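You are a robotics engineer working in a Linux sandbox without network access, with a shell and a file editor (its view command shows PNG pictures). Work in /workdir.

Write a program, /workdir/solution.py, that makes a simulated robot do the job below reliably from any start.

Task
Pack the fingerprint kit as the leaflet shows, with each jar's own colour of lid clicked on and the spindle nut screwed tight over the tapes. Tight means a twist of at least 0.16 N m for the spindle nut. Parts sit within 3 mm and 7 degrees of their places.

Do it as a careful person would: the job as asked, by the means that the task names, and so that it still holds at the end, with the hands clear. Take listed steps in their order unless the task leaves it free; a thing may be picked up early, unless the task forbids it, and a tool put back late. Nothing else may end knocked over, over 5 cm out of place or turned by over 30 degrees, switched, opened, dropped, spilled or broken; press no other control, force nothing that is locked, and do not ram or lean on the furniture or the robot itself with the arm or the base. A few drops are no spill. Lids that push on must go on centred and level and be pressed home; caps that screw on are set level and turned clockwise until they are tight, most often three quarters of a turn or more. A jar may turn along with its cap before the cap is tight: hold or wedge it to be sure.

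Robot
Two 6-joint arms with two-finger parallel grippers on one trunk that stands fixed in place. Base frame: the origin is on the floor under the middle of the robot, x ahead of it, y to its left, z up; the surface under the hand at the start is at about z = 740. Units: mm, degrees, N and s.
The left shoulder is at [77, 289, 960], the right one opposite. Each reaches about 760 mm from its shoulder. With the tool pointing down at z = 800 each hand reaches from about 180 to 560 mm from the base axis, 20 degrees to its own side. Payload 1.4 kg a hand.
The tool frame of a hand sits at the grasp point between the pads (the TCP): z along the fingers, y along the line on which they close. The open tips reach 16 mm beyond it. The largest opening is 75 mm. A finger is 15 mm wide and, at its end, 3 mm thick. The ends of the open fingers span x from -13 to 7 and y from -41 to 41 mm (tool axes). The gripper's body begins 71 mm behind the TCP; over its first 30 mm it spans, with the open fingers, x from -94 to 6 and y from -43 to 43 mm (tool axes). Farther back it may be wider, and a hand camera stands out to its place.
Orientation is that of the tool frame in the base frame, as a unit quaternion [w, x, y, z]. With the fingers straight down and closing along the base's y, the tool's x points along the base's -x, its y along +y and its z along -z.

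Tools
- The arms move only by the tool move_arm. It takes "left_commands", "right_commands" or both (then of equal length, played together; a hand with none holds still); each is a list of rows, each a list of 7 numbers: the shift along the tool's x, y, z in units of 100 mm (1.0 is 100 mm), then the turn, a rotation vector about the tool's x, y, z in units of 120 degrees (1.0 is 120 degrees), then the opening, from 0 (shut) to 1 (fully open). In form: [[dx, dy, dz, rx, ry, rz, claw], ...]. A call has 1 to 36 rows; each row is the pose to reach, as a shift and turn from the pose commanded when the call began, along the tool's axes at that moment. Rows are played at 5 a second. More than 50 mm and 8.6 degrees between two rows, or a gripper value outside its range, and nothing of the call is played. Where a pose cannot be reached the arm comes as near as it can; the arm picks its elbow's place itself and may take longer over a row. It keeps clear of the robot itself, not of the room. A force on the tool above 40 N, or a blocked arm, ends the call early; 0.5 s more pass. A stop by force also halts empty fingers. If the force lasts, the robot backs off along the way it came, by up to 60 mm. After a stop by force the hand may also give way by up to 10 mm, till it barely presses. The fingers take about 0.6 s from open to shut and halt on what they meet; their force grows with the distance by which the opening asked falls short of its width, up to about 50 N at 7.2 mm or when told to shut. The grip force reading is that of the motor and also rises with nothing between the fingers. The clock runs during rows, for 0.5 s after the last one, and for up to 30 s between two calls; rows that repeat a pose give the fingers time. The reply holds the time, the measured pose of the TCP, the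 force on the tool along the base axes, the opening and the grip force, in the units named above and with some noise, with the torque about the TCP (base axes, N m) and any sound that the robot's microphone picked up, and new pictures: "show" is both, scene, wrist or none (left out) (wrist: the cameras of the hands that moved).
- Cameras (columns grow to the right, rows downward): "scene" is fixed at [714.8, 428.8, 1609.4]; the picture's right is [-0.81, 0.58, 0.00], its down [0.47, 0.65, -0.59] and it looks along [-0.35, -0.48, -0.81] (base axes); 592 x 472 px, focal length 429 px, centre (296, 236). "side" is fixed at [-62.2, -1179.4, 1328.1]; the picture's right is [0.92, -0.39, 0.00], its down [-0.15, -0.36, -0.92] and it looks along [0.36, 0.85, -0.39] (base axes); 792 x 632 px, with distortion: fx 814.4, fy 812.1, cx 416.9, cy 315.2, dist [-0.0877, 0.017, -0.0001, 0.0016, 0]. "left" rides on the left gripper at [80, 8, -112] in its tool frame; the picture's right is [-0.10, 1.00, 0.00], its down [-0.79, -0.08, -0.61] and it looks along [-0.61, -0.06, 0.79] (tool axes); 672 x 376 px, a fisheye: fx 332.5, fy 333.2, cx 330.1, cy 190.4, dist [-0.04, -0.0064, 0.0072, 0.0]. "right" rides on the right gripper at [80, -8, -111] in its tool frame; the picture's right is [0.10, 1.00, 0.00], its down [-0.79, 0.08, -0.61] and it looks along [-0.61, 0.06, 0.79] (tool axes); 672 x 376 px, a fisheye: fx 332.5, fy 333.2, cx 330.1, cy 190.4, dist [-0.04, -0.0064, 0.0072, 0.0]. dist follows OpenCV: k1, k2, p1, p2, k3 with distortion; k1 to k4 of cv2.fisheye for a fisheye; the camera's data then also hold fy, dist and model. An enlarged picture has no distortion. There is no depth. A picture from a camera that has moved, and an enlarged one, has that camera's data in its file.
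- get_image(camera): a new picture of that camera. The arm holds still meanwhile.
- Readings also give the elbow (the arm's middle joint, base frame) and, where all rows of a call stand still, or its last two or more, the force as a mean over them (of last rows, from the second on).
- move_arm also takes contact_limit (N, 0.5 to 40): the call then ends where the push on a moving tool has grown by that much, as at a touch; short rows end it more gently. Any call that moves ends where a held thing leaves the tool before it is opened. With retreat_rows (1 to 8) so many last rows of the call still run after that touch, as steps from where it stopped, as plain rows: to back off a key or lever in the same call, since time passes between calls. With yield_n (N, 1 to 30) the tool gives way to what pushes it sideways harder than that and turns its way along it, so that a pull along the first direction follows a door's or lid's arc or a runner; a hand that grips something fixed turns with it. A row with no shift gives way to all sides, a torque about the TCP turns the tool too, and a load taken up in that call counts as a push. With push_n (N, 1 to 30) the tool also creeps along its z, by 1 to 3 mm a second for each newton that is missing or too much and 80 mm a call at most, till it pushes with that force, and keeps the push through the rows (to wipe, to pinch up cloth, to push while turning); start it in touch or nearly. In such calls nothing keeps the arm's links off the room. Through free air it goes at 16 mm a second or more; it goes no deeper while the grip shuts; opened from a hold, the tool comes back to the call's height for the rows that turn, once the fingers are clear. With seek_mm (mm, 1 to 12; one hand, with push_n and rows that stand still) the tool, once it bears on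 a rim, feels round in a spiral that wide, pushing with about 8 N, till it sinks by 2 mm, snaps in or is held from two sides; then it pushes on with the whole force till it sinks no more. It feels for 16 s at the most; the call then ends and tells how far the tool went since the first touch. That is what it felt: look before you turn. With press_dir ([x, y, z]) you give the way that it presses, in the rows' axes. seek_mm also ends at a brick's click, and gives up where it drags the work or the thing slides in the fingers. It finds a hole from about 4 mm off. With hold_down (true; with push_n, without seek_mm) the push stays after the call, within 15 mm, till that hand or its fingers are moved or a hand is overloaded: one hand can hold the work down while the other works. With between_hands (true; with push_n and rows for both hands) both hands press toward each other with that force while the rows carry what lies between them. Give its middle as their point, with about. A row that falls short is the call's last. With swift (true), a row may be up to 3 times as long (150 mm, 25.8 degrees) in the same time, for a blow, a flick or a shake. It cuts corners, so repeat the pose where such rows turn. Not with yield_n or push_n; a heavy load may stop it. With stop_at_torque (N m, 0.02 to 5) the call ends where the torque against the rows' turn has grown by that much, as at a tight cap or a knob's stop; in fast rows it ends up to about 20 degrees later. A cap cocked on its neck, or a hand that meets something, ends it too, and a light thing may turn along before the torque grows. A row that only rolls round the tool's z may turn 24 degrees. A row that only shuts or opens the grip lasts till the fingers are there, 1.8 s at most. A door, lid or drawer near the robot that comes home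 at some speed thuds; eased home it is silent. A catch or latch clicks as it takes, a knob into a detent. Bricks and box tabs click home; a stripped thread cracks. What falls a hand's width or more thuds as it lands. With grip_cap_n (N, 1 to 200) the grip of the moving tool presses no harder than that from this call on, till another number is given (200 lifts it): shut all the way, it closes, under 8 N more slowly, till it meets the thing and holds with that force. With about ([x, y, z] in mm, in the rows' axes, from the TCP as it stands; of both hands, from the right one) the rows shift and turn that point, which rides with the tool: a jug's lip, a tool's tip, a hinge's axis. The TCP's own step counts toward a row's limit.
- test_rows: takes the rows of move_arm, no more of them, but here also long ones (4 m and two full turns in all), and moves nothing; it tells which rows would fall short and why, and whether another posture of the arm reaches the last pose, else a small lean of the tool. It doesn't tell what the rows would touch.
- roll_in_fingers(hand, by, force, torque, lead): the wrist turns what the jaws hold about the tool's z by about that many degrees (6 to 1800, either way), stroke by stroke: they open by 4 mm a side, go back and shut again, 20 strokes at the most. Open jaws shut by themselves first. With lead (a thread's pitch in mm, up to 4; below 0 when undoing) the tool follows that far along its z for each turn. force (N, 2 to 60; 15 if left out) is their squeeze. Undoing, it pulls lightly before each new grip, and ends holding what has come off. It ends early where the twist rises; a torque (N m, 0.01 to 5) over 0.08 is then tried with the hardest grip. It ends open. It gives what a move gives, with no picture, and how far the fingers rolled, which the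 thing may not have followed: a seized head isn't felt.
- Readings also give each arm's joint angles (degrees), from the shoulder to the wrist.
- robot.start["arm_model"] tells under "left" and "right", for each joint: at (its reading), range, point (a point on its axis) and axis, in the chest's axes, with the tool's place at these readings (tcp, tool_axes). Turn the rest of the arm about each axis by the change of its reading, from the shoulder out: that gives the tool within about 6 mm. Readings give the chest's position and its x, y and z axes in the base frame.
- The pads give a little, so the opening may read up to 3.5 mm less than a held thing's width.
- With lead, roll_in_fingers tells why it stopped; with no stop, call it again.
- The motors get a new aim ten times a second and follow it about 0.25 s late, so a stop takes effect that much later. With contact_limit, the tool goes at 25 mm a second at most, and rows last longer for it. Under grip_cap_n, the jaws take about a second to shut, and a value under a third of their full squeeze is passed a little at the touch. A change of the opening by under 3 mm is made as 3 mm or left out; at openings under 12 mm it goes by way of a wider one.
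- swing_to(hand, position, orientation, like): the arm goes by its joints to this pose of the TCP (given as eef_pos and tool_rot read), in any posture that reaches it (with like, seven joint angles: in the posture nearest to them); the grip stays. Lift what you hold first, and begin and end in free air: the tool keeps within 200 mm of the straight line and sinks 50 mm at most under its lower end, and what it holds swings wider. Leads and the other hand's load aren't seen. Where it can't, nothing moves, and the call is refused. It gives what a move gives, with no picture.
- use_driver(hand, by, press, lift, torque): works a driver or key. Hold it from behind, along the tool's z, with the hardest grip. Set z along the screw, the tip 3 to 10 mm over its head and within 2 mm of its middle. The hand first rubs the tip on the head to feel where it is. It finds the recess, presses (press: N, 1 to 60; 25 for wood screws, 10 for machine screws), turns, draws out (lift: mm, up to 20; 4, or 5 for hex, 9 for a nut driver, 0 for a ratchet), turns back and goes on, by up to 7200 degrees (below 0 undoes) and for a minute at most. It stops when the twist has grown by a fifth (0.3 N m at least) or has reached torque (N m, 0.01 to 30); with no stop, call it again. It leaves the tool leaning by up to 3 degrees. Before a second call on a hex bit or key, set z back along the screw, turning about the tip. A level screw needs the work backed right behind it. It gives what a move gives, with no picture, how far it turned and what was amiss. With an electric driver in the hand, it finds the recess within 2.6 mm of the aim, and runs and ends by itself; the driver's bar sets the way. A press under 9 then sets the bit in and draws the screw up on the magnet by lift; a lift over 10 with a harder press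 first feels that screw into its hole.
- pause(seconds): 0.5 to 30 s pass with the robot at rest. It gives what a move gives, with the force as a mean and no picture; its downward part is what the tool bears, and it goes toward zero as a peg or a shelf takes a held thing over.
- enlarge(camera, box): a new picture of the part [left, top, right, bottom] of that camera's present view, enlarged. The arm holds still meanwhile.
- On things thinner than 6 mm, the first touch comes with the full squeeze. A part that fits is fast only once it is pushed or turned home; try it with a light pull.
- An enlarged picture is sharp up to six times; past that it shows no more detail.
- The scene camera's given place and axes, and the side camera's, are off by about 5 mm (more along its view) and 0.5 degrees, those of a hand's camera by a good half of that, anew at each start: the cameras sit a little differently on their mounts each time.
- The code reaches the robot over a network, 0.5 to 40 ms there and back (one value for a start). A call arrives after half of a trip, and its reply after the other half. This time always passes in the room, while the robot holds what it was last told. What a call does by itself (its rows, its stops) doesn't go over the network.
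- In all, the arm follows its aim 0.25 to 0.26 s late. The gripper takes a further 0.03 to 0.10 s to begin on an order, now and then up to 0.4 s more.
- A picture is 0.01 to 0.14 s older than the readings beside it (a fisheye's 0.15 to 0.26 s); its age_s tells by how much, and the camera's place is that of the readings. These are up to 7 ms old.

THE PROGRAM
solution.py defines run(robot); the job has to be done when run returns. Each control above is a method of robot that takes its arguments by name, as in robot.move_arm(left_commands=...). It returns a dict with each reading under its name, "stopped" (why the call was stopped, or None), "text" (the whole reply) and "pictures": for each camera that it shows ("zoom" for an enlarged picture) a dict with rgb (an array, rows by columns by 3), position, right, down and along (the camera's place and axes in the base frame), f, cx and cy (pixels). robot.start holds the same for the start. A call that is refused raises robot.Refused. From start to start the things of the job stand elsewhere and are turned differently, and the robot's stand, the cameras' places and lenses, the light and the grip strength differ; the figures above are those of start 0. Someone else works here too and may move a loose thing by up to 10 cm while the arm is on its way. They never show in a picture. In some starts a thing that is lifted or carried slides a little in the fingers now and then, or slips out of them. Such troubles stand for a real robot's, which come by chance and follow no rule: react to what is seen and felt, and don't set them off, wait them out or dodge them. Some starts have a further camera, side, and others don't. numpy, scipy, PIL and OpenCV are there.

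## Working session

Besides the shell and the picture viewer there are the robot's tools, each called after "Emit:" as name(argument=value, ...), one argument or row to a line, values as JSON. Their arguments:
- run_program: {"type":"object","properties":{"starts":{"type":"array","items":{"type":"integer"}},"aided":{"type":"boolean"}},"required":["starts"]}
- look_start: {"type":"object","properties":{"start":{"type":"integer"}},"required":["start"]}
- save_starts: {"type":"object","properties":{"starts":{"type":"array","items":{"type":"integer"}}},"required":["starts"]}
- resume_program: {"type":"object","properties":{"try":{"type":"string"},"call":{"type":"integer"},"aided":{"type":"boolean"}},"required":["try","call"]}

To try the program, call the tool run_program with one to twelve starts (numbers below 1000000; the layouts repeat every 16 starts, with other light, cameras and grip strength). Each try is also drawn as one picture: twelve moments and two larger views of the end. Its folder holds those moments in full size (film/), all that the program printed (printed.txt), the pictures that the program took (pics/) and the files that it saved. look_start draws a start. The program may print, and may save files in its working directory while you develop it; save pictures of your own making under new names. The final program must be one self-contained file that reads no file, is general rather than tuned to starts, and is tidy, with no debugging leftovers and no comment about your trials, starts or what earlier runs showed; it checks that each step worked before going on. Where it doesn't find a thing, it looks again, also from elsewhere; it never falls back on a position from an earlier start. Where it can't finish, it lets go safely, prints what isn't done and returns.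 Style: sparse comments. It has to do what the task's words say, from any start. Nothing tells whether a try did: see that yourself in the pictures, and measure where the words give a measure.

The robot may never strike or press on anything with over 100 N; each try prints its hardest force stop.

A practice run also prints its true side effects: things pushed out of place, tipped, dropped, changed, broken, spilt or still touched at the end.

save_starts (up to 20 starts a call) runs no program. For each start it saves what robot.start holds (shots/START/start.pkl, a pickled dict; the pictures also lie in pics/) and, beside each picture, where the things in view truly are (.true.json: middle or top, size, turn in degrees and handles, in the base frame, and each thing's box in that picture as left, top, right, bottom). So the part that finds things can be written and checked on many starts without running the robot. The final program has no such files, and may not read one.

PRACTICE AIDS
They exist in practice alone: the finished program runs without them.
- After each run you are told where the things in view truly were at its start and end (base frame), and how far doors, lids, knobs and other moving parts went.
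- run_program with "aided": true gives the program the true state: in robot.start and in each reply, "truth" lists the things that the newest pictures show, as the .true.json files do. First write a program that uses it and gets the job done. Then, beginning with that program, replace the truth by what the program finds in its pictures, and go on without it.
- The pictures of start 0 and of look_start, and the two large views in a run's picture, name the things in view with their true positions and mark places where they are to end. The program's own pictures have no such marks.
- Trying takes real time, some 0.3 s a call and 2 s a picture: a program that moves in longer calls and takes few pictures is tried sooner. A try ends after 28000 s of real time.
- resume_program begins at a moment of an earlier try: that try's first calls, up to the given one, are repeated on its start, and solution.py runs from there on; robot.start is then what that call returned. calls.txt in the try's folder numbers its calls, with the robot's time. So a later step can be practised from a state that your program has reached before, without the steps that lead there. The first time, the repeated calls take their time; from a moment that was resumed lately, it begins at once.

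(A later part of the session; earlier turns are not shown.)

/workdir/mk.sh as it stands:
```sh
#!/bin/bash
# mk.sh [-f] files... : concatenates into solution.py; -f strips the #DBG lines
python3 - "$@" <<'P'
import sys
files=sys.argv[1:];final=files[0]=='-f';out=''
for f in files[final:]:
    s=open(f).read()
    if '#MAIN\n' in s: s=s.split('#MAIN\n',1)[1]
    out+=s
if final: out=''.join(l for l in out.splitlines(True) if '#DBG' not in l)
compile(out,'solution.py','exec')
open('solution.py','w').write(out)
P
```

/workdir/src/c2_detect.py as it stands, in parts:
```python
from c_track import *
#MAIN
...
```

```bash
cd /workdir && cat src/d_arm.py src/e_world.py
```

```text
from c2_detect import *
#MAIN


# ---------------------------------------------------------------- the arms

FRICTION = np.array([0.08, 0.35, 0.3, 0.6, 0.45, 0.42])
WANDER = np.array([0.06, 0.08, 0.08, 0.12, 0.12, 0.12])
PARKED = np.array([-35, -35, 115, 70, 90, 0], float)
OPEN = 75.0
FINGER = np.array([  # spheres: x, z, radius
    (5, 14.5, 1.5), (-0.5, 14.5, 1.5), (-6, 10, 2), (5, 8, 2), (-12, 4, 2.3), (4.5, 1, 2.5), (-4, 2, 2.5), (-19, -3, 2.8),
    (4, -7, 3.2), (-8, -8, 3), (-25, -11, 3.5), (3.5, -15, 4), (-10, -17, 4), (-33, -21, 5), (2, -24, 5.5), (-15, -27, 6),
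    (-42, -31, 7), (0, -35, 8), (-20, -38, 8.5), (-55, -42, 8), (-3, -48, 11), (-25, -52, 11), (-48, -52, 10), (-68, -49, 9),
    (-86, -51, 9)])
HAND = np.vstack([grid(range(-84, 0, 20), (-33, -11, 11, 33), [-70], [11]), grid([-44], [0], (-100, -130, -160), [30]),
                  grid(range(0, 70, 15), [0], [-120], [9]), (-85, 0, -95, 18), (85, 0, -115, 18)])
LIMBS = {1: grid([0], [0], range(135, 270, 65), [42]), 2: np.c_[between((0, 0, 30), (245, 0, 60), 5), np.full(5, 36)],
         3: np.array([(0, 0, 0, 38), (50, 0, -74, 38), (78, 0, -74, 34)])}


def moved(T, spheres):
    points = apply(T, spheres[:, :3])
    return np.concatenate([points, np.broadcast_to(spheres[:, 3:], points.shape[:-1] + (1,))], -1)


def limb_spheres(side, q):
    frames = links(side, q)
    return np.concatenate([moved(frames[i], spheres) for i, spheres in LIMBS.items()], -2)


def hand_spheres(side, opening):
    x, z, radius = FINGER.T
    hand = HAND + np.outer(HAND[:, 0] >= 0, [0, 8 * side, 0, 0])
    return np.vstack([np.c_[x, sign * (opening / 2 + radius), z, radius] for sign in (1, -1)] + [hand])


class Arm:
    """Moves one arm, and learns how its true pose differs from what its motors read."""

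    def __init__(self, robot, belief, name):
        self.robot, self.belief, self.name, self.side = robot, belief, name, SIDES[name]
        self.errors = belief.add(np.repeat([3.5, 0.12, 0.3, 1.0, 1.0], 6))
        self.wander = belief.add(WANDER)
        self.base = belief.add([4, 4, 4, 0.7, 0.7, 0.7])
        self.mount = belief.add([3, 3, 3, 0.3, 0.3, 0.3])
        self.lens = np.array([80, 8 * self.side, -112.0])
        self.leads = np.array([-FRICTION, FRICTION])
        self.play, self.q, self.opening, self.load = np.zeros(6), None, OPEN, None
        self.read(robot.start)
        self.command, self.synced = forward(self.side, self.q), False

    def read(self, reply, path=()):
        get = lambda key: np.array(reply[f'{self.name}_{key}'])
        q = get('joint angles')[[0, 1, 3, 4, 5, 6]]
        T, turn = forward(self.side, q), Rotation.from_quat(np.roll(get('tool_rot'), -1))
        miss = np.r_[get('eef_pos') - T[:3, 3], (turn * Rotation.from_matrix(T[:3, :3].T)).as_rotvec(degrees=True)]
        rates = jacobian(self.side, q) * np.repeat([np.pi / 180, 1], 3)[:, None]
        q = q + np.linalg.solve(rates.T @ rates + np.eye(6), rates.T @ miss)
        if self.q is not None:
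            steps = np.diff(np.vstack([self.q, *path, q]), axis=0)
            for step in steps:
                self.play = np.clip(self.play + step / 0.15, -1, 1)
            self.belief.fade(self.wander, np.exp(-abs(steps).sum(0) / 10 - abs(steps).sum() / 100), WANDER)
        self.q, self.width = q, float(get('gripper_width'))
        self.force, self.torque = get('force'), get('ft_torque')
        self.clock = reply['clock']  #DBG

    def offsets(self, x, q):
        *frames, tool = links(self.side, q)
        reach = np.hypot(*np.moveaxis(np.array(frames + [tool])[..., :2, 3] - shoulder(self.side)[:2], -1, 0))
        hand = (reach[4] + reach[6]) / 2
        weight = np.stack([0 * hand, 11 * reach[2] + 9 * reach[3] + 13 * hand - 33 * reach[1],
                           9 * (reach[3] - reach[2]) + 13 * (hand - reach[2]), 12 * (hand - reach[3]),
                           700 * np.cos(np.radians(q[..., 4])), 0 * hand], -1) / 1000
        angle = np.radians(q - [0, 30, 90, 50, 90, 0])
        features = np.stack(np.broadcast_arrays(1, self.play, weight, np.sin(angle), np.cos(angle) - 1), -2)
        return (features * x[..., self.errors].reshape(x.shape[:-1] + (5, 6))).sum(-2) + x[..., self.wander]

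    def footing(self, x):
        return pose(shoulder(self.side)) @ from_twist(x[..., self.base]) @ pose(-shoulder(self.side))

    def locate(self, x, q=None):
        q = self.q if q is None else q
        return self.footing(x) @ forward(self.side, q + self.offsets(x, q))

    def camera(self, x, picture):
        mount = pose(self.lens) @ from_twist(x[..., self.mount]) @ pose(-self.lens)
        return self.locate(x) @ mount @ inverse(forward(self.side, self.q)) @ picture.nominal

    @property
    def pose(self):
        return self.locate(self.belief.mean)

    def solids(self, whole=True):
        """What hides things from a camera; the hand's own sees only the fingers."""
        groups = [(self.pose, finger_shape(self.width).solids)]
        if whole:
            limbs = limb_spheres(self.side, backward(self.side, self.pose))
            spheres = np.vstack([limbs, moved(self.pose, hand_spheres(self.side, 0)[-10:])])
            groups.append((pose(), np.c_[spheres[:, [0, 1, 2, 3, 3, 3]], np.ones(len(spheres))]))
        return groups

    def solve(self, T):
        """The readings at which the tool truly has these poses."""
        x = self.belief.mean
        q = true = backward(self.side, inverse(self.footing(x)) @ T)
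        for _ in range(3):
            q = true - self.offsets(x, q)
        return q

    def send(self, path, opening=None, hold=0, **options):
        """Plays one row for each set of joint angles; returns the last reply."""
        self.opening = self.opening if opening is None else float(np.clip(opening, 0, OPEN))
        path = np.vstack([path] + [path[-1]] * hold)
        if not np.isfinite(path).all():
            raise Failure('a pose is out of reach')
        for part in np.array_split(path, (len(path) + 35) // 36):
            poses = forward(self.side, part)
            rows = np.c_[to_twist(inverse(self.command) @ poses) / np.repeat([100, 120], 3), np.full(len(part), self.opening / OPEN)]
            reply = self.robot.move_arm(**{f'{self.name}_commands': rows.tolist()}, **options)
            if reply['stopped'] or 'ound' in reply['text']: log('    REPLY', reply['stopped'], reply['text'][:200].replace('\n', ' | '))  #DBG
            if reply['stopped']:
                self.read(reply)
                line = np.vstack([between(a, b, 20) for a, b in zip([self.aim, *part], part)])
                poses = forward(self.side, line)
                self.command = poses[norm(poses[:, :3, 3] - reply[f'{self.name}_eef_pos'], axis=1).argmin()]
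                self.synced = False
                break
            self.read(reply, part[:-hold - 3])
            self.command = poses[-1]
        return reply

    @property
    def aim(self):
        return backward(self.side, self.command)

    def sync(self):
        """Makes the commanded pose known again after a stop; only for use in free air."""
        if not self.synced:
            self.command = forward(self.side, self.q)
            quaternion = np.roll(Rotation.from_matrix(self.command[:3, :3]).as_quat(), 1)
            self.read(self.robot.swing_to(hand=self.name, position=self.command[:3, 3].tolist(), orientation=quaternion.tolist()))
            self.synced = True

    def follow(self, *legs, speed=1.0, **options):
        """Runs through legs of joint angles, easing in and out, and leading each joint by its friction at the end."""
        rows = self.aim[None]
        for leg in legs:
            path = np.vstack([rows[-1], leg])
            if not np.isfinite(path).all():
                raise Failure('a pose is out of reach')
            path = np.vstack([np.linspace(a, b, 8, endpoint=False) for a, b in zip(path, path[1:])] + [path[-1]])
            poses = forward(self.side, path)
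            steps = to_twist(inverse(poses[:-1]) @ poses[1:])
            clock = np.r_[0, np.cumsum(np.maximum(norm(steps[:, :3], axis=1) / 44, norm(steps[:, 3:], axis=1) / 7.2) / speed + 1e-6)]
            count = int(clock[-1]) + 3
            pace = np.cumsum(np.minimum(1, 0.4 * np.minimum(np.arange(count) + 1, count - np.arange(count))))
            rows = np.vstack([rows, np.array([np.interp(pace / pace[-1] * clock[-1], clock, joint) for joint in path.T]).T])
        rows[-1] += self.lead(rows[-1] - rows[-3])
        return self.send(rows[1:], **options)

    def slide(self, T, speed=0.3, **options):
        """A straight move of the tool."""
        start = self.pose
        steps = np.outer(np.linspace(0.2, 1, 5), to_twist(inverse(start) @ T))
        return self.follow(self.solve(start @ from_twist(steps)), speed=speed, **options)

    def lead(self, change):
        share = np.clip(change / 0.06, -1, 1)
        return self.leads.mean(0) + share * (self.leads[1] - self.leads[0]) / 2

    def creep(self, T, rows=3, **options):
        """A short, exact move, which also learns how far each joint trails its command."""
        goal, start = self.solve(T), self.q
        change = goal - start
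        reply = self.send(start + self.lead(change) + np.outer(np.arange(1, rows + 1) / rows, change), **{'hold': 1, **options})
        if not reply['stopped']:
            for j in np.flatnonzero(abs(change) > 0.06):
                self.leads[int(change[j] > 0), j] += 0.4 * np.clip(goal[j] - self.q[j], -0.4, 0.4)
        return reply

    def miss(self, T, point):
        return norm(apply(self.pose, point[None]) - apply(T, point[None]))

    def settle(self, T, point=np.zeros(3), tolerance=0.5):
        for _ in range(3):
            if self.miss(T, point) > tolerance:
                self.creep(T)
                log('    creep', (apply(self.pose, point[None]) - apply(T, point[None]))[0], to_twist(inverse(T) @ self.pose)[3:], self.solve(T) - self.q)  #DBG

    def grip(self, opening, force=200):
        """Opens or shuts the fingers where the tool stands."""
        return self.send(self.aim[None], opening, hold=2, grip_cap_n=force)
from d_arm import *
#MAIN


# ---------------------------------------------------------------- the kit

Grip = namedtuple('Grip', 'width tips heading')  # height of the fingertips over the foot; heading None: any
Kind = namedtuple('Kind', 'shape patch foot entry grips')  # foot: its height at the start; entry: the way into its seat
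DEPTH = 22
JARS = Kind(JAR, ((20.5, 20.5), 0, 44), 0, DEPTH, [Grip(42, 25, None)])
LIDS = Kind(LID, ((22.4, 22.4), 0, 15), 0, 10, [Grip(44.8, 2.5, None)])
CARDS = Kind(CARD, ((8, 28), 14, 66, False), 8, DEPTH, [Grip(16, 42, 90), Grip(56, 44, 0)])
TAPES = Kind(TAPE, ((27, 27), 0, 24), 0, 52, [Grip(54, 5, None)])
NUTS = Kind(NUT, ((18, 18), 0, 18), 0, 16, [Grip(36, 4, None)])
TORCHES = Kind(TORCH, ((12.5, 12.5), 0, 84), 0, DEPTH, [Grip(28.8, 64, None)])
LOUPES = Kind(LOUPE, ((19, 19), 0, 40), 0, DEPTH, [Grip(32, 29, None)])
BRUSHES = Kind(BRUSH, ((6, 6), 20, 82), 6, DEPTH, [Grip(24, 112, None)])
WANDS = Kind(WAND, ((8, 8), 82, 102), 6, DEPTH, [Grip(15.8, 80, None)])
KIT = [  # in the leaflet's order: name, kind, colour, place of the foot on the caddy, what it rests on
    ('black jar', JARS, BLACK, (-125, -40, -DEPTH), None),
    ('white jar', JARS, WHITE, (-60, -40, -DEPTH), None),
    ('red jar', JARS, RED, (5, -40, -DEPTH), None),
    ('black lid', LIDS, BLACK, (-125, -40, 36 - DEPTH), 'black jar'),
    ('white lid', LIDS, WHITE, (-60, -40, 36 - DEPTH), 'white jar'),
    ('red lid', LIDS, RED, (5, -40, 36 - DEPTH), 'red jar'),
    ('white cards', CARDS, WHITE, (66, -40, -DEPTH), None),
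    ('black cards', CARDS, BLACK, (104, -40, -DEPTH), None),
    ('ink box', CARDS, BLUE, (142, -40, -DEPTH), None),
    ('lower tape', TAPES, YELLOW, (125, 42, 0), None),
    ('upper tape', TAPES._replace(entry=28), YELLOW, (125, 42, 24), 'lower tape'),
    ('spindle nut', NUTS, BLACK, (125, 42, 48), 'upper tape'),
    ('torch', TORCHES, PURPLE, (-5, 42, -DEPTH), None),
    ('loupe', LOUPES, BRASS, (53, 42, -DEPTH), None),
    ('outer brush', BRUSHES, ORANGE, (-140, 42, -DEPTH), None),
    ('inner brush', BRUSHES, ORANGE, (-98, 42, -DEPTH), None),
    ('wand', WANDS, BLACK, (-56, 42, -DEPTH), None)]


class Thing:
    def __init__(self, belief, name, shape, patch=None):
        self.belief, self.name, self.shape, self.patch = belief, name, shape, patch
        self.block = belief.add(np.ones(6))
        self.base = self.pivot = self.parent = None

    def put(self, T, sigma, parent=None):
        """The uncertainty is in the parent's axes, about the thing's foot or, in a hand, about the TCP."""
        local = T if parent is None else inverse(parent.pose) @ T
        self.pivot = pose() if isinstance(parent, Arm) else pose(local[:3, 3])
        self.base, self.parent = inverse(self.pivot) @ local, parent
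        self.belief.fade(self.block, 0, sigma)

    def local(self, x):
        return self.pivot @ from_twist(x[..., self.block]) @ self.base

    def locate(self, x):
        return self.local(x) if self.parent is None else self.parent.locate(x) @ self.local(x)

    @property
    def pose(self):
        return self.locate(self.belief.mean)

    @property
    def known(self):
        return self.base is not None


class Part(Thing):
    def __init__(self, belief, name, kind, colour, seat, support):
        super().__init__(belief, name, kind.shape, Patch(colour, *kind.patch))
        self.kind, self.seat, self.support = kind, pose(seat), support
        self.is_round, self.done = kind.grips[0].heading is None, False

    def stand(self, T, spread):
        lean = 1.0 if self.kind.foot else 0.05
        self.put(T, [spread, spread, 0.1 + lean / 3, lean, lean, 0.01 if self.is_round else spread])


class FixedCamera:
    def __init__(self, belief, name, picture):
        self.name, self.picture = name, picture
        self.block = belief.add([7, 7, 7, 0.5, 0.5, 0.5])

    def camera(self, x, picture):
        place = picture.nominal[:3, 3]
        return pose(place) @ from_twist(x[..., self.block]) @ pose(-place) @ picture.nominal


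class World:
    """What is known of the things on the table, kept up to date from the cameras."""

    def __init__(self, robot):
        self.robot, self.belief = robot, Belief()
        self.arms = [Arm(robot, self.belief, name) for name in SIDES]
        pictures = robot.start['pictures']
        self.cameras = [FixedCamera(self.belief, name, Picture(pictures[name])) for name in ('scene', 'side') if name in pictures]
        self.caddy = Thing(self.belief, 'caddy', CADDY, Patch(GREEN, (170, 80), TABLE - DECK, 0, False))
        self.leaflet = Thing(self.belief, 'leaflet', LEAFLET, Patch(GREEN, (1, 73), 11, 80, False))
        self.racks = [Thing(self.belief, 'brush rack', BRUSH_RACK), Thing(self.belief, 'card rack', CARD_RACK)]
        self.parts = {row[0]: Part(self.belief, *row) for row in KIT}

    def things(self, *left_out):
        things = [self.caddy, *self.parts.values(), *self.racks, self.leaflet]
        return [thing for thing in things if thing.known and thing not in left_out]

    def robot_solids(self, source):
        return [(pose(), FURNITURE.solids[1:])] + [group for arm in self.arms for group in arm.solids(whole=arm is not source)]

    def view(self, source, picture):
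        return View(picture, source.camera(self.belief.mean, picture), Solids(self.robot_solids(source)))

    def fit(self, source, picture, thing, blinds):
        relative = lambda x: inverse(source.camera(x, picture)) @ thing.locate(x)
        to_camera = inverse(source.camera(self.belief.mean, picture))
        groups = blinds + [(other.pose, other.shape.cores) for other in self.things(thing)]
        fit = Fit(picture, thing.shape, *self.belief.predict(relative), Solids([(to_camera @ T, rows) for T, rows in groups]))
        fit.good = fit.share > 0.55 and fit.count >= (60 if thing is self.caddy else 20) and fit.surprise < 6
        log('     ', source.name, thing.name, 'ok' if fit.good else 'NO', 'share', fit.share, 'n', fit.count, 'shown', fit.shown, 'sur', fit.surprise, to_twist(inverse(fit.guess) @ fit.pose)) if fit.count else 0  #DBG
        self.draw(picture, fit)  #DBG
        return fit, relative

    def observe(self, source, picture, things):
        """Fits each thing to the picture, and learns from those that match."""
        blinds, fits = self.robot_solids(source), {}
        for thing in things:
            fit, relative = self.fit(source, picture, thing, blinds)
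            if fit.good:
                self.belief.update(relative, fit.pose, fit.information, fit.pull)
            fits[thing] = fit
        self.save(source, picture)  #DBG
        return fits

    def draw(self, picture, fit):  #DBG
        if not hasattr(picture, 'drawn'): picture.drawn = cv2.resize((255 * (picture.rgb[:, :, ::-1] / 255) ** 0.7).astype(np.uint8), None, fx=1.5, fy=1.5, interpolation=cv2.INTER_CUBIC)  #DBG
        if fit.count:  #DBG
            for (u, v), hit in zip(picture.project(apply(fit.pose, fit.rows[:, 0])) * 1.5 + 0.25, fit.hits): cv2.circle(picture.drawn, (int(u * 4), int(v * 4)), 3, ((0, 255, 0) if fit.good else (255, 255, 0)) if hit else (0, 0, 255), -1, cv2.LINE_AA, 2)  #DBG
    def save(self, source, picture):  #DBG
        self.shots = getattr(self, 'shots', 0) + 1  #DBG
        log('   shot', self.shots, 't', max(float(a.clock) for a in self.arms))  #DBG
        if hasattr(picture, 'drawn'): cv2.imwrite('s%03d.jpg' % self.shots, picture.drawn, [cv2.IMWRITE_JPEG_QUALITY, 85])  #DBG

    def near(self, point, radius):
        things = sorted(self.things(self.caddy, self.leaflet), key=lambda thing: norm(thing.pose[:2, 3] - point[:2]))
        return [self.caddy] * self.caddy.known + [thing for thing in things if norm(thing.pose[:2, 3] - point[:2]) < radius]

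    def snap(self, source):
        return Picture(self.robot.get_image(camera=source.name)['pictures'][source.name])

    def zoom(self, source, point, size):
        """An enlarged picture, so many mm wide, around a point; None if the camera doesn't show it."""
        place = source.camera(self.belief.mean, source.picture)
        local = apply(inverse(place), point[None])
        centre = source.picture.project(local)[0]
        if local[0, 2] < 20 or not source.picture.holds(centre):
            return None
        half = np.minimum(max(size * source.picture.focal[0] / norm(local), source.picture.size[0] / 6), source.picture.size) / 2
        centre = np.clip(centre, half, source.picture.size - half)
        box = [int(value) for value in (*(centre - half), *(centre + half))]
        return Picture(self.robot.enlarge(camera=source.name, box=box)['pictures']['zoom'])

    def look(self, arm, radius=150):
        """What the hand's camera shows near the tool."""
        picture = self.snap(arm)
        things = self.near(arm.pose[:3, 3], radius)
        return self.observe(arm, picture, things), picture

    def watch(self, point, size):
        """What the fixed cameras show near a point."""
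        shots = [(camera, self.zoom(camera, point, size)) for camera in self.cameras]
        return [(camera, picture, self.observe(camera, picture, self.near(point, size * 0.6))) for camera, picture in shots if picture]

    def check_mount(self, arm, picture):
        relative = lambda x: inverse(arm.camera(x, picture)) @ arm.locate(x)
        fit = Fit(picture, finger_shape(arm.width), *self.belief.predict(relative), Solids([]))
        if fit.share > 0.6:
            self.belief.update(relative, fit.pose, 0.3 * fit.information, 0.3 * fit.pull)
```

```bash
cd /workdir && cat src/f_survey.py src/g_plan.py src/h_job.py exp.py off.py
```

```text
from e_world import *
#MAIN


# ---------------------------------------------------------------- the survey

LOOKOUTS = [((250, 330, 965), 0, 0), ((290, 130, 965), -20, 0), ((330, 30, 940), -45, 30), ((370, 90, 935), -110, -15),
            ((430, 170, 945), 60, 0), ((480, 320, 945), 0, 8), ((420, 450, 945), -75, 0), ((280, 480, 965), 10, 0)]
WHOLE = (WORK_LOW, WORK_HIGH)


def around(point, radius):
    return np.maximum(point[:2] - radius, WORK_LOW), np.minimum(point[:2] + radius, WORK_HIGH)


class Surveyor(World):
    def park(self, arm):
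        arm.sync()
        if abs(arm.q - PARKED).max() > 5:
            arm.follow([PARKED], hold=1)

    def tour(self, arm):
        for position, heading, pitch in LOOKOUTS:
            q = arm.solve(tool_pose(np.multiply(position, [1, arm.side, 1]), heading * arm.side, pitch))
            if np.isfinite(q).all():
                arm.follow([np.clip(q, JOINT_LOW, JOINT_HIGH)], hold=2, opening=OPEN)
                yield self.snap(arm)
        self.park(arm)

    def fixed_shots(self):
        shots = [(camera, self.snap(camera)) for camera in self.cameras]
        shots += [(camera, self.zoom(camera, np.array([450, 280 * side, 760]), 700)) for camera in self.cameras for side in (1, -1)]
        return [(camera, picture) for camera, picture in shots if picture]

    def find_caddy(self, shots):
        views = [self.view(*shot) for shot in shots]
        guesses = self.caddy.patch.search(views, pose(DECK * Z), range(0, 180, 12), *WHOLE, Solids([]))
        best, sigma = (0, None), [14, 14, 0.01, 0.01, 0.01, 5]
        for T in [T @ spin(Z, flip) for _, T in guesses for flip in (0, 180)]:
            for source, picture in shots:
                self.caddy.put(T, sigma)
                fit, relative = self.fit(source, picture, self.caddy, self.robot_solids(source))
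                if fit.good and fit.count * fit.share ** 2 > best[0]:
                    best = fit.count * fit.share ** 2, T, source, picture
        self.caddy.base = None
        if best[0] > 120:
            self.caddy.put(best[1], sigma)
            self.observe(*best[2:], [self.caddy])
        return self.caddy.known

    def survey(self):
        """Looks the table over with all cameras, which also calibrates them, and finds what isn't known yet."""
        for arm in self.arms:
            self.park(arm)
        shots = self.fixed_shots()
        if not (self.caddy.known or self.find_caddy(shots)):
            for arm in self.arms:
                any(self.find_caddy([(arm, picture)]) for picture in self.tour(arm) if not self.caddy.known)
                self.park(arm)
        if not self.caddy.known:
            raise Failure('the caddy is not to be seen')
        views = []
        for source, picture in shots:
            self.observe(source, picture, [self.caddy])
            views.append(self.view(source, picture))
        for arm in self.arms:
            for picture in self.tour(arm):
                self.check_mount(arm, picture)
                self.observe(arm, picture, self.things(self.leaflet))
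                views.append(self.view(arm, picture))
        self.find_all(views, shots)
        for source, picture in shots:
            self.observe(source, picture, self.things())

    def taken(self, *left_out):
        groups = [(thing.pose, thing.shape.solids) for thing in self.things(*self.racks, *left_out)]
        if self.leaflet.known:
            groups.append((self.leaflet.pose, Shape().solid((150, 101, 100), (165, 225, 200)).solids))
        return Solids(groups)

    def find_all(self, views, shots):
        if not self.leaflet.known:
            rest = pose((TABLE + 3) * Z) @ spin(Y, 30)
            score, T = self.leaflet.patch.search(views, rest, range(-30, 31, 10), (500, -400), (900, 250), self.taken())[0]
            log('leaflet', score, T[:3, 3], yaw_of(T))  #DBG
            self.leaflet.put(T, [6, 6, 1, 0.3, 1, 5])
            for source, picture in shots:
                self.observe(source, picture, [self.leaflet])
            log('leaflet', self.leaflet.pose[:3, 3], yaw_of(self.leaflet.pose))  #DBG
        for view in views:
            view.cover(Solids([(self.leaflet.pose, LEAFLET.solids[:1] + [0, 0, 0, 3, 8, 5, 0])]))
        spots = grid(range(220, 700, 30), range(-450, 451, 30), [TABLE])
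        names, weights = np.moveaxis([view.colours(spots[:, None] + 45 * circle(8)) for view in views], 1, 0)
        self.tabletop = spots[((weights * (names <= GLARE)).sum(0) > 0.5 * weights.sum(0)).all(1)]
        missing = [part for part in self.parts.values() if not part.known]
        self.find(views, [part for part in missing if part.kind is not WANDS and (part.kind is not CARDS or part.patch.colour == BLUE)])
        for rack, kinds in zip(self.racks, ((BRUSHES, WANDS), (CARDS,))):
            members = [part for part in self.parts.values() if part.kind in kinds and not part.done]
            feet = [part.pose[:3, 3] for part in members if part.known]
            self.find(views, [part for part in members if not part.known], around(np.mean(feet, 0), 130) if feet else WHOLE)
            feet = np.array([part.pose[:2, 3] for part in members if part.known])
            if not rack.known and len(feet) == 3:
                along = np.linalg.svd(feet - feet.mean(0))[2][0]
                rack.put(pose([*feet.mean(0), TABLE]) @ spin(Z, np.degrees(np.arctan2(*along[::-1]))), [3, 3, 0.1, 0.05, 0.05, 3])

    def find(self, views, parts, region=WHOLE, least=0.22):
        """Gives the best matches to their parts first, so that things of one colour aren't mixed up."""
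        taken = self.taken(*parts)
        found = {part: part.patch.search(views, pose((TABLE + part.kind.foot) * Z), [0] if part.is_round else range(0, 180, 20), *region, taken)
                 for part in parts}
        ranking = sorted(((score, part, T) for part in parts for score, T in found[part]), key=lambda item: -item[0])
        placed = {}
        for score, part, T in ranking:
            if score > least and part not in placed and all(norm(T[:2, 3] - other[:2, 3]) > 30 for other in placed.values()):
                placed[part] = T
                part.stand(T, 3)
                log('found', part.name, score, T[:2, 3], yaw_of(T))  #DBG
        return placed
from f_survey import *
#MAIN


# ---------------------------------------------------------------- planning

PITCHES = np.arange(-30, 61, 5.0)
PAD = np.array([1.0, 0, 6])
SPARE = 12
Plan = namedtuple('Plan', 'cost arm grip grasp spot')


def grasps(grip):
    """Tool poses in a part's frame, by pitch and heading."""
    headings = np.arange(0, 360, 12.0) if grip.heading is None else grip.heading + np.array([0.0, 180])
    turns = tool_pose(np.zeros(3), headings, PITCHES[:, None]) @ pose(-PAD)
    tips = moved(turns, np.insert(FINGER[:2], 1, 0, axis=1))
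    return raised(turns, grip.tips - (tips[..., 2] - tips[..., 3]).min(-1))


def hover_height(part, grip):
    return part.shape.spheres[:, 2].max() - grip.tips + 30


def heading_of(T):
    return np.degrees(np.arctan2(-T[0, 1], T[1, 1]))


def arc(side, start, end):
    """Tool poses that swing about the shoulder and keep what is held upright."""
    ends, leans = [], []
    for T in (start, end):
        x, y, _ = T[:3, 3] - shoulder(side)
        swing = np.degrees(np.arctan2(y, x))
        ends.append([swing, np.hypot(x, y), T[2, 3], swing + wrap(heading_of(T) - swing)])
        leans.append(spin(Z, -heading_of(T)) @ pose(turn=T[:3, :3]))
    share = np.linspace(0, 1, 16)
    swing, radius, height, heading = np.linspace(*ends, len(share)).T
    position = shoulder(side) * [1, 1, 0] + np.c_[radius * np.cos(np.radians(swing)), radius * np.sin(np.radians(swing)), height]
    return pose(position) @ spin(Z, heading) @ leans[0] @ from_twist(np.outer(share, to_twist(inverse(leans[0]) @ leans[1])))


class Planner(Surveyor):
    def obstacles(self, arm, *left_out):
        other = next(other for other in self.arms if other is not arm)
        hand = moved(forward(other.side, PARKED), hand_spheres(other.side, OPEN))
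        low, high = hand[:, :3].min(0) - 20, hand[:, :3].max(0) + 20
        groups = [(pose(), FURNITURE.solids), (pose(), Shape().solid((low + high) / 2, (high - low) / 2).solids)]
        return groups + [(thing.pose, thing.shape.solids) for thing in self.things(*left_out)]

    def gaps(self, arm, poses, spheres, obstacles):
        """How far the spheres that ride on the tool, and those of the limbs, are from the obstacles."""
        spheres = np.concatenate([moved(poses, spheres), limb_spheres(arm.side, backward(arm.side, poses))], -2)
        return obstacles.distance(spheres[..., :3], 80) - spheres[..., 3], norm(spheres[..., :3] - poses[..., None, :3, 3], axis=-1)

    def rate(self, arm, poses, opening, lift, groups):
        """The cost of lowering the hand to each of these poses; infinite where it can't be done."""
        flat = poses.reshape(-1, 4, 4)
        q, cost = arm.solve(flat), np.full(len(flat), np.inf)
        usable = (slack(q) > 2) & (slack(arm.solve(raised(flat, lift))) > 0)
        q, stack = q[usable], raised(flat[usable][:, None], np.linspace(0, lift, 4))
        if usable.any():
            gaps, far = self.gaps(arm, stack, hand_spheres(arm.side, opening), Solids(groups))
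            room = (gaps / (1.5 + 0.04 * far)).min(1)
            strain = (np.maximum(50 - q[:, 2], 0) / 12) ** 2 + (np.maximum(10 - slack(q), 0) / 4) ** 2 + ((q[:, 4] - 90) / 25) ** 2
            strain += (q[:, 5] / 120) ** 2 + (lean_of(flat[usable] @ DOWN) / 30) ** 2
            cost[usable] = np.where(room.min(1) > 0.4, strain + (np.maximum(2.5 - room, 0) ** 2).sum(1), np.inf)
        return cost.reshape(poses.shape[:-2])

    def rate_grasps(self, part, T, lift):
        """For each arm and grip, the costs of taking or leaving the part at this pose, by pitch and heading."""
        return {(arm, grip): self.rate(arm, T @ grasps(grip), grip.width + SPARE, max(lift, hover_height(part, grip)),
                                       self.obstacles(arm, part) + [(T, part.shape.solids)])
                for arm in self.arms for grip in part.kind.grips}

    def plan(self, part):
        """The best way to take a part to its seat, or else to a free spot from which it can be taken there."""
        def join(first, second, extra=0, spot=None):
            totals = {key: first[key] + second[key].min(1, keepdims=True) + extra for key in first}
            arm, grip = key = min(totals, key=lambda key: totals[key].min())
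            return Plan(totals[key].min(), arm, grip, grasps(grip).reshape(-1, 4, 4)[totals[key].argmin()], spot)

        source = self.rate_grasps(part, part.pose, 0)
        seat = self.rate_grasps(part, self.caddy.pose @ part.seat, part.kind.entry + 25)
        best = join(source, seat)
        log('direct', best.cost)  #DBG
        if best.cost > 20 and part.kind not in (BRUSHES, WANDS):
            for spot in self.free_spots(part):
                relay = self.rate_grasps(part, spot, 0)
                best = min(best, join(source, relay, join(relay, seat).cost + 8, spot), key=lambda plan: plan.cost)
        if not np.isfinite(best.cost):
            raise Failure('no grip reaches it')
        log('plan', part.name, best.cost, best.arm.name, best.grip, 'pitch', np.degrees(np.arcsin(-best.grasp[2, 0])), 'heading', heading_of(part.pose @ best.grasp), 'spot', None if best.spot is None else best.spot[:2, 3], 'q', best.arm.solve(part.pose @ best.grasp))  #DBG
        return best

    def free_spots(self, part):
        solids = Solids([(pose(), FURNITURE.solids[1:])] + [(thing.pose, thing.shape.solids) for thing in self.things(part)])
        room = solids.distance(self.tabletop + 20 * Z, 100)
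        reach = np.max([norm(self.tabletop[:, :2] - shoulder(side)[:2], axis=1) for side in (1, -1)], 0)
        merit, spots = np.where(room > 50, room - np.maximum(reach, 450) / 3, -np.inf), []
        while len(spots) < 8 and np.isfinite(merit).any():
            spots.append(self.tabletop[merit.argmax()])
            merit[norm(self.tabletop - spots[-1], axis=1) < 70] = -np.inf
        return pose(np.reshape(spots, (-1, 3)))

    def travel(self, arm, goal, opening=None):
        """Takes the tool up, across and down to a pose, clear of everything."""
        arm.sync()
        start, load = arm.pose, arm.load
        spheres = hand_spheres(arm.side, max(arm.width, opening or 0))
        if load:
            spheres = np.vstack([spheres, moved(load.local(self.belief.mean), load.shape.spheres)])
        obstacles, best = Solids(self.obstacles(arm, load)), (-np.inf, None)
        lowest = min(start[2, 3], goal[2, 3])
        for height, radius in grid(np.arange(lowest, 1120, 25), (800, 540, 440, 360)):
            tops = []
            for T in (start, goal):
                out = (T[:3, 3] - shoulder(arm.side)) * [1, 1, 0]
                tops.append(pose(max(height - T[2, 3], 0) * Z - unit(out) * max(norm(out) - radius, 0)) @ T)
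            legs = [arc(arm.side, a, b) for a, b in zip([start, *tops], [*tops, goal])]
            paths = [arm.solve(leg[1:]) for leg in legs]
            if slack(np.vstack(paths)).min() > min(0, slack(arm.q)) - 1:
                gaps = self.gaps(arm, np.array(legs), spheres, obstacles)[0].min(-1)
                wanted = np.minimum(20, np.array([gaps[0, 0], gaps[2, -1]]) - 2)
                shortfall = min(gaps[0].min() - wanted[0], gaps[1].min() - 20, gaps[2].min() - wanted[1])
                if shortfall > best[0]:
                    best = shortfall, [path for path, leg in zip(paths, legs) if norm(leg[0] - leg[-1]) > 0.01]
                if shortfall >= 0:
                    break
        log('  travel', arm.name, goal[:3, 3], 'via', height, radius, 'short', best[0])  #DBG
        if best[0] < -12:
            raise Failure('the way there is blocked')
        if arm.follow(*best[1], opening=opening, hold=2, speed=0.8 if load else 1)['stopped']:
            raise Failure('the arm was stopped on its way')

    def park(self, arm):
        arm.sync()
        if self.leaflet.known and arm.pose[2, 3] < 925:
            self.travel(arm, arm.locate(self.belief.mean, PARKED))
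        super().park(arm)
from g_plan import *
#MAIN


# ---------------------------------------------------------------- the job

GRIP_FORCE = 18
SLIP = np.array([1.5, 0.2, 1.5, 0.4, 2.5, 0.4])
SEATED = [0.7, 0.7, 2.5, 1.5, 1.5, 1.0]


class Packer(Planner):
    def take(self, part, plan):
        arm, grip = plan.arm, plan.grip
        target = lambda height: raised(part.pose @ plan.grasp, height)
        for other in self.arms:
            if other is not arm:
                self.park(other)
        lift = hover_height(part, grip)
        self.travel(arm, target(lift), min(OPEN, grip.width + SPARE))
        for height in (lift - 22, 4):
            if not self.look(arm)[0][part].good:
                raise Failure('it is not where it was seen')
            arm.slide(target(height), hold=2)
        self.look(arm, 30)
        arm.settle(target(0))
        arm.grip(0, GRIP_FORCE)
        log('  gripped', arm.width, 'off', to_twist(inverse(target(0)) @ arm.pose))  #DBG
        if abs(arm.width - grip.width) > 5:
            raise Failure('the fingers closed on something else')
        part.put(part.pose, SLIP + [0, 1, 0, 0.5, 0, 0.5], arm)
        arm.load = part
        arm.slide(raised(arm.pose, 45), hold=2)
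        self.look(arm)
        log('  in hand', to_twist(plan.grasp @ part.local(self.belief.mean)), arm.width)  #DBG

    def holding(self, arm, T):
        """The tool pose that puts the held part at this pose."""
        return T @ inverse(arm.load.local(self.belief.mean))

    def bring(self, arm, part, seat, entry):
        """Carries the part to just over its seat; returns the tool's pose by the height over the seat."""
        turns = spin(Z, np.arange(0, 360, 6.0 if part.is_round else 180))
        costs = self.rate(arm, self.holding(arm, seat() @ turns), arm.width + SPARE, entry + 25, self.obstacles(arm, part))
        if not np.isfinite(costs.min()):
            raise Failure('its place is out of reach')
        turn = turns[costs.argmin()]
        target = lambda height: self.holding(arm, raised(seat() @ turn, height))
        log('  bring', costs.min(), heading_of(target(0)), arm.solve(target(0)))  #DBG
        self.travel(arm, target(entry + 25 + (12 if part.kind.shape is TAPE else 0)))
        self.belief.loosen(part.block, SLIP)
        self.look(arm, 100)
        arm.slide(target(entry + 5), hold=2)
        for _ in range(3):
            self.look(arm, 100)
            foot = part.local(self.belief.mean)[:3, 3]
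            spread = np.sqrt(np.diag(self.belief.predict(lambda x: inverse(self.caddy.locate(x)) @ part.locate(x))[1]))
            log('  align', to_twist(inverse(seat() @ turn) @ part.pose), '+-', spread)  #DBG
            if norm(spread[:2]) > 0.5:
                self.watch(part.pose[:3, 3] + 25 * Z, 220)
                log('  watched', to_twist(inverse(seat() @ turn) @ part.pose))  #DBG
            if arm.miss(target(entry + 3), foot) < 0.8:
                break
            arm.settle(target(entry + 3), foot)
            arm.send(arm.aim[None])
        return target

    def release(self, arm, plan, parent):
        part = arm.load
        arm.grip(min(OPEN, arm.width + SPARE))
        arm.load = None
        part.put(part.pose, SEATED, parent)
        arm.slide(raised(arm.pose, hover_height(part, plan.grip)), hold=2)
        self.look(arm, 100)

    def set_down(self, part, plan):
        arm = plan.arm
        target = self.bring(arm, part, lambda: plan.spot, 0)
        arm.creep(target(-1))
        self.release(arm, plan, None)
        part.stand(pose([*part.pose[:2, 3], TABLE]) @ spin(Z, yaw_of(part.pose)), 1.5)

    def insert(self, part, plan):
        arm, entry = plan.arm, part.kind.entry
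        seat = lambda: self.caddy.pose @ part.seat
        target = self.bring(arm, part, seat, entry)
        for height in (entry - 6, -1.5):
            reply = arm.creep(target(height), rows=int(norm(arm.pose[:3, 3] - target(height)[:3, 3]) / 3) + 3, hold=2)
            before = (inverse(seat()) @ part.pose)[:3, 3]
            self.belief.loosen(part.block, SLIP)
            self.look(arm, 50)
            log('  lowered', height, before, (inverse(seat()) @ part.pose)[:3, 3], lean_of(part.pose), 'force', arm.force, reply['stopped'])  #DBG
        if part.kind is LIDS:
            reply = arm.send(arm.aim[None], hold=9, push_n=25, press_dir=(-arm.command[2, :3]).tolist())
            log(reply['text'])  #DBG
            arm.synced = False
            self.look(arm, 50)
            log('  pressed', (inverse(seat()) @ part.pose)[:3, 3], lean_of(part.pose))  #DBG
            arm.sync()
        self.release(arm, plan, self.caddy)
        log('  seated', to_twist(inverse(seat()) @ part.pose)[:3], lean_of(part.pose))  #DBG
        part.done = True

    def pack(self, part):
        for _ in range(2):
            plan = self.plan(part)
            self.take(part, plan)
            if plan.spot is None:
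                return self.insert(part, plan)
            self.set_down(part, plan)
from h_job import *
#MAIN
def run(robot):
    w=Packer(robot);w.survey()
    for part in w.parts.values():
        if part.name=='spindle nut': continue
        log('=====',part.name,time.process_time())
        try: w.pack(part)
        except Failure as e:
            log('FAIL',e);print('FAIL',part.name,e)
            for a in w.arms:
                if a.load: return
                a.sync();a.grip(OPEN if a.width<5 else a.opening);a.slide(raised(a.pose,40))
    for a in w.arms: w.park(a)
import sys,os
from surv import *
from h_job import *
import a_geom,time
class R:
    def __init__(s,n): s.start=pickle.load(open(f'shots/{n}/start.pkl','rb'))
class Cam:
    def __init__(s,v):s.T=v['T'];s.name=v['src']
    def camera(s,x,p):return s.T+0*x[...,:1,None]
World.save=lambda *a:0
def world(s,cls=None):
    w=(cls or Packer)(R(s));d=load(s);t=d['truth'][0]
    w.caddy.put(pose([*t['centre'][:2],DECK])@spin(Z,t['yaw']),[.1]*6)
    for a in w.arms:a.q=PARKED.copy()
    f=f'v/world{s}.pkl'
    if not os.path.exists(f):
        V=[View(Picture(v['data']),v['T'],Solids([(pose(),FURNITURE.solids[1:]),(v['tool'],finger_shape(v['width']).solids)] if v['tool'] is not None else w.robot_solids(None))) for v in d['views'] if v['tag']!='start']
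        w.find_all(V,[(Cam(v),Picture(v['data'])) for v in d['views'] if v['src'] in('scene','side')]);pickle.dump(({t.name:t.pose for t in w.things()},w.tabletop),open(f,'wb'))
    P,w.tabletop=pickle.load(open(f,'rb'))
    for t in [*w.parts.values(),*w.racks,w.leaflet]:
        if t.name in P:t.put(P[t.name],[.1]*6)
        else: print('missing',t.name)
    TT=np.array([t['centre'][:2] for t in d['truth']])
    bad=[p.name for p in w.parts.values() if p.known and p.name not in('red lid','spindle nut') and norm(TT-p.pose[:2,3],axis=1).min()>7]
    if bad:print('BAD',bad)
    return w
if __name__=='__main__':
  for s in map(int,sys.argv[1:]):
    w=world(s);t0=time.time();line=''
    for p in w.parts.values():
        line+=' '+''.join(x[0] if i==0 and ' ' in p.name else x[:3] for i,x in enumerate(p.name.split()))+':'
        try:
          for k in range(3):
            pl=w.plan(p);line+='%s%.0f/%.0f'%(pl.arm.name[0].upper(),np.degrees(np.arcsin(-pl.grasp[2,0])),pl.cost)
            if pl.spot is None:break
            p.put(pl.spot,[.1]*6);line+='>'
        except Failure as e: line+='FAIL'
        p.put(w.caddy.pose@p.seat,[.1]*6)
    print(s,line,'%.0fs'%(time.time()-t0))
```

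View /workdir/start0/pics/000_scene.png

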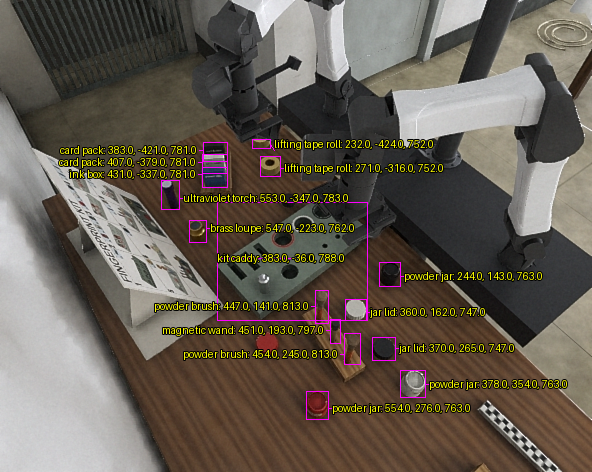

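```bash
cd /workdir && cat mk.sh >/dev/null; ./mk.sh src/a_geom.py src/b_shapes.py src/c_track.py src/c2_detect.py src/[d-h]*.py exp.py && git mv 2>/dev/null; mv src/c_track.py src/c1_track.py && sed -i 's/from c_track import/from c1_track import/' src/*.py *.py && ./mk.sh src/[a-h]*.py exp.py && wc solution.py && rm -f log.txt; cat surv.py
```

```text
 1356  8276 69634 solution.py
import sys,pickle,glob
sys.path.insert(0,'src')
from e_world import *
np.set_printoptions(suppress=True,precision=2,linewidth=200)
def load(s):
    return pickle.load(open(glob.glob(f'runs/01[12]_start{96+s}/survey.pkl')[0],'rb'))
```

Emit:
run_program(
  starts=[0],
)

```text
start 0: the program ran to its end; ended at 172 s after 95 calls; force stops 0; side effects: fk jar red is still touched; picture: runs/014_start0/film.png
truly, at the start (base frame, mm): kit caddy middle [383.0, -36.0, 788.0], turned 5.0 degrees; powder jar middle [244.0, 143.0, 763.0], turned -52.0 degrees; powder jar middle [378.0, 354.0, 763.0], turned -165.0 degrees; powder jar middle [554.0, 276.0, 763.0], turned 99.0 degrees; powder brush middle [454.0, 245.0, 813.0], turned -94.0 degrees; powder brush middle [447.0, 141.0, 813.0], turned -94.0 degrees; magnetic wand middle [451.0, 193.0, 797.0], turned -94.0 degrees; card pack middle [407.0, -379.0, 781.0], turned -120.0 degrees; card pack middle [383.0, -421.0, 781.0], turned -120.0 degrees; ink box middle [431.0, -337.0, 781.0], turned -120.0 degrees; ultraviolet torch middle [553.0, -347.0, 783.0], turned 137.0 degrees; brass loupe middle [547.0, -223.0, 762.0], turned -136.0 degrees; lifting tape roll middle [271.0, -316.0, 752.0], turned 0.0 degrees; lifting tape roll middle [232.0, -424.0, 752.0], turned -110.0 degrees; jar lid middle [370.0, 265.0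, 747.0], turned 87.0 degrees; jar lid middle [360.0, 162.0, 747.0], turned -32.0 degrees
truly, at the end (base frame, mm): kit caddy middle [383.0, -36.0, 788.0], turned 5.0 degrees; powder jar middle [262.0, -88.0, 775.0], turned -119.0 degrees; powder jar middle [337.0, 318.0, 763.0], turned -165.0 degrees; powder jar middle [552.0, 276.0, 808.0], turned 99.0 degrees; powder brush middle [454.0, 245.0, 813.0], turned -94.0 degrees; powder brush middle [447.0, 141.0, 813.0], turned -94.0 degrees; magnetic wand middle [451.0, 193.0, 797.0], turned -94.0 degrees; card pack middle [407.0, -379.0, 781.0], turned -120.0 degrees; card pack middle [383.0, -421.0, 781.0], turned -120.0 degrees; ink box middle [431.0, -337.0, 781.0], turned -120.0 degrees; ultraviolet torch middle [553.0, -347.0, 783.0], turned 137.0 degrees; brass loupe middle [547.0, -223.0, 762.0], turned -136.0 degrees; lifting tape roll middle [271.0, -316.0, 752.0], turned 0.0 degrees; lifting tape roll middle [232.0, -424.0, 752.0], turned -110.0 degrees; jar lid middle [370.0, 265.0, 747.0], turned 87.0 degrees; jar lid middle [360.0, 162.0, 747.0], turned -32.0 degrees
FAIL white jar it is not where it was seen
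FAIL red jar its place is out of reach
```

```bash
cd /workdir/runs/014_start0 && ls | head -80 && cut -c1-200 log.txt | grep -n -A400 '=====' | grep -v '^[0-9]*-      ' | head -120
```

```text
calls.txt
film
film.png
log.txt
pics
printed.txt
s001.jpg
s002.jpg
s003.jpg
s004.jpg
s005.jpg
s006.jpg
s007.jpg
s008.jpg
s009.jpg
s010.jpg
s011.jpg
s012.jpg
s013.jpg
s014.jpg
s015.jpg
s016.jpg
s017.jpg
s018.jpg
s019.jpg
s020.jpg
s021.jpg
s022.jpg
s023.jpg
s024.jpg
s025.jpg
s026.jpg
s027.jpg
s028.jpg
s029.jpg
s030.jpg
s031.jpg
s032.jpg
s033.jpg
s034.jpg
s035.jpg
s036.jpg
s037.jpg
s038.jpg
s039.jpg
s040.jpg
s041.jpg
s042.jpg
s043.jpg
s044.jpg
s045.jpg
s046.jpg
s047.jpg
s048.jpg
s049.jpg
s050.jpg
s051.jpg
solution.py
251:===== black jar 35.80
252-direct 7.65
253-plan black jar 7.65 left Grip(width=42, tips=25, heading=None) pitch -10.00 heading -36.00 spot None q [ 38.64  30.64 117.7   43.12  90.02   5.45]
254-  travel left [249.68 141.65 831.18] via 831.18 800.00 short 16.38
258-   shot 36 t 105.80
261-   shot 37 t 107.60
264-   shot 38 t 109.50
265-    creep [-1.53  0.68 -0.9 ] [ 0.01  0.41 -0.24] [-0.03 -0.24 -0.07 -0.11  0.03 -0.26]
266-    creep [ 3.52 -2.92  0.6 ] [ 0.04 -0.71 -0.27] [ 0.03 -0.01  0.55  0.18 -0.   -0.25]
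267-    creep [-1.46  1.37 -0.02] [-0.04  0.19  0.03] [ 0.01  0.14 -0.36  0.02 -0.03  0.04]
268-  gripped 40.90 off [ 2.9   0.22  0.16 -0.02  0.35  0.08]
272-   shot 39 t 117.70
273-  in hand [ 3.36 -2.87 -0.38 -0.33 -0.39  0.08] 40.90
274-  bring 5.17 -103.03 [ 67.15  64.6   50.35  75.46  96.49 -33.01]
275-  travel left [265.61 -85.78 838.26] via 875.14 360.00 short 2.00
278-   shot 40 t 123.60
281-   shot 41 t 125.40
282-  align [ 0.04 -0.36 27.2  -0.17  0.05 -0.03] +- [0.12 0.11 0.24 0.14 0.16 1.  ]
283-    creep [ 0.18 -1.27  0.98] [ 0.02 -0.1   0.07] [-0.01 -0.29  0.83 -0.46  0.08  0.07]
284-    creep [ 0.54 -2.46  0.11] [-0.15 -0.41  0.04] [-0.01 -0.15  0.46  0.12  0.12  0.07]
285-    creep [-0.61  1.1   0.09] [0.11 0.08 0.08] [-0.    0.24 -0.49  0.11  0.04  0.06]
288-   shot 42 t 130.20
289-  align [-1.43  0.24 25.25 -0.    0.12  0.02] +- [0.11 0.09 0.2  0.12 0.14 1.  ]
290-    creep [ 0.22 -0.77  0.19] [-0.02 -0.1  -0.  ] [ 0.01 -0.13  0.32 -0.1   0.04  0.01]
291-    creep [-0.13  0.23 -0.02] [0.05 0.03 0.01] [ 0.01 -0.01  0.   -0.05  0.02  0.01]
294-   shot 43 t 133.70
295-  align [-0.07  0.15 24.7  -0.1  -0.03  0.02] +- [0.1  0.09 0.18 0.11 0.12 1.  ]
298-   shot 44 t 135.70
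299-  lowered 16 [ 0.66 -0.37 16.09] [ 0.46 -0.51 16.64] 0.16 force [-1.   0.8  2.1] None
302-   shot 45 t 138.60
303-  lowered -1.50 [-0.31 -0.13 -0.96] [ 0.19 -0.09 -0.76] 0.38 force [-1.3  3.6  3.4] None
306-   shot 46 t 142.70
307-  seated [ 0.24 -0.59  0.03] 0.61
308:===== white jar 38.33
309-direct 7.93
310-plan white jar 7.93 left Grip(width=42, tips=25, heading=None) pitch -10.00 heading 12.00 spot None q [-9.92 44.55 92.43 55.35 90.41  5.05]
311-  travel left [384.57 352.83 832.05] via 907.05 360.00 short 9.16
316-   shot 47 t 150.40
317-FAIL it is not where it was seen
318:===== red jar 39.51
319-direct 7.96
320-plan red jar 7.96 left Grip(width=42, tips=25, heading=None) pitch 10.00 heading -12.00 spot None q [ 2.86 63.78 51.33 56.89 89.16 -6.  ]
321-  travel left [558.72 274.27 832.39] via 832.39 800.00 short 8.00
326-   shot 48 t 160.40
331-   shot 49 t 162.20
334-   shot 50 t 164.10
335-    creep [-0.11  0.17  0.46] [-0.06  0.03  0.01] [-0.    0.05  0.01 -0.08 -0.06  0.01]
336-    creep [ 1.09 -0.07 -0.66] [-0.03 -0.28  0.04] [ 0.   -0.02 -0.12  0.42  0.02  0.03]
337-    creep [-1.65  0.2  -2.04] [-0.02  0.21  0.03] [-0.01  0.12 -0.72  0.38 -0.06  0.02]
338-  gripped 41.00 off [ 2.88 -0.17  1.61 -0.    0.38  0.  ]
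343-   shot 51 t 172.20
344-  in hand [ 2.07 -0.48  2.93  0.26 -0.36 -0.01] 41.00
345-FAIL its place is out of reach
```

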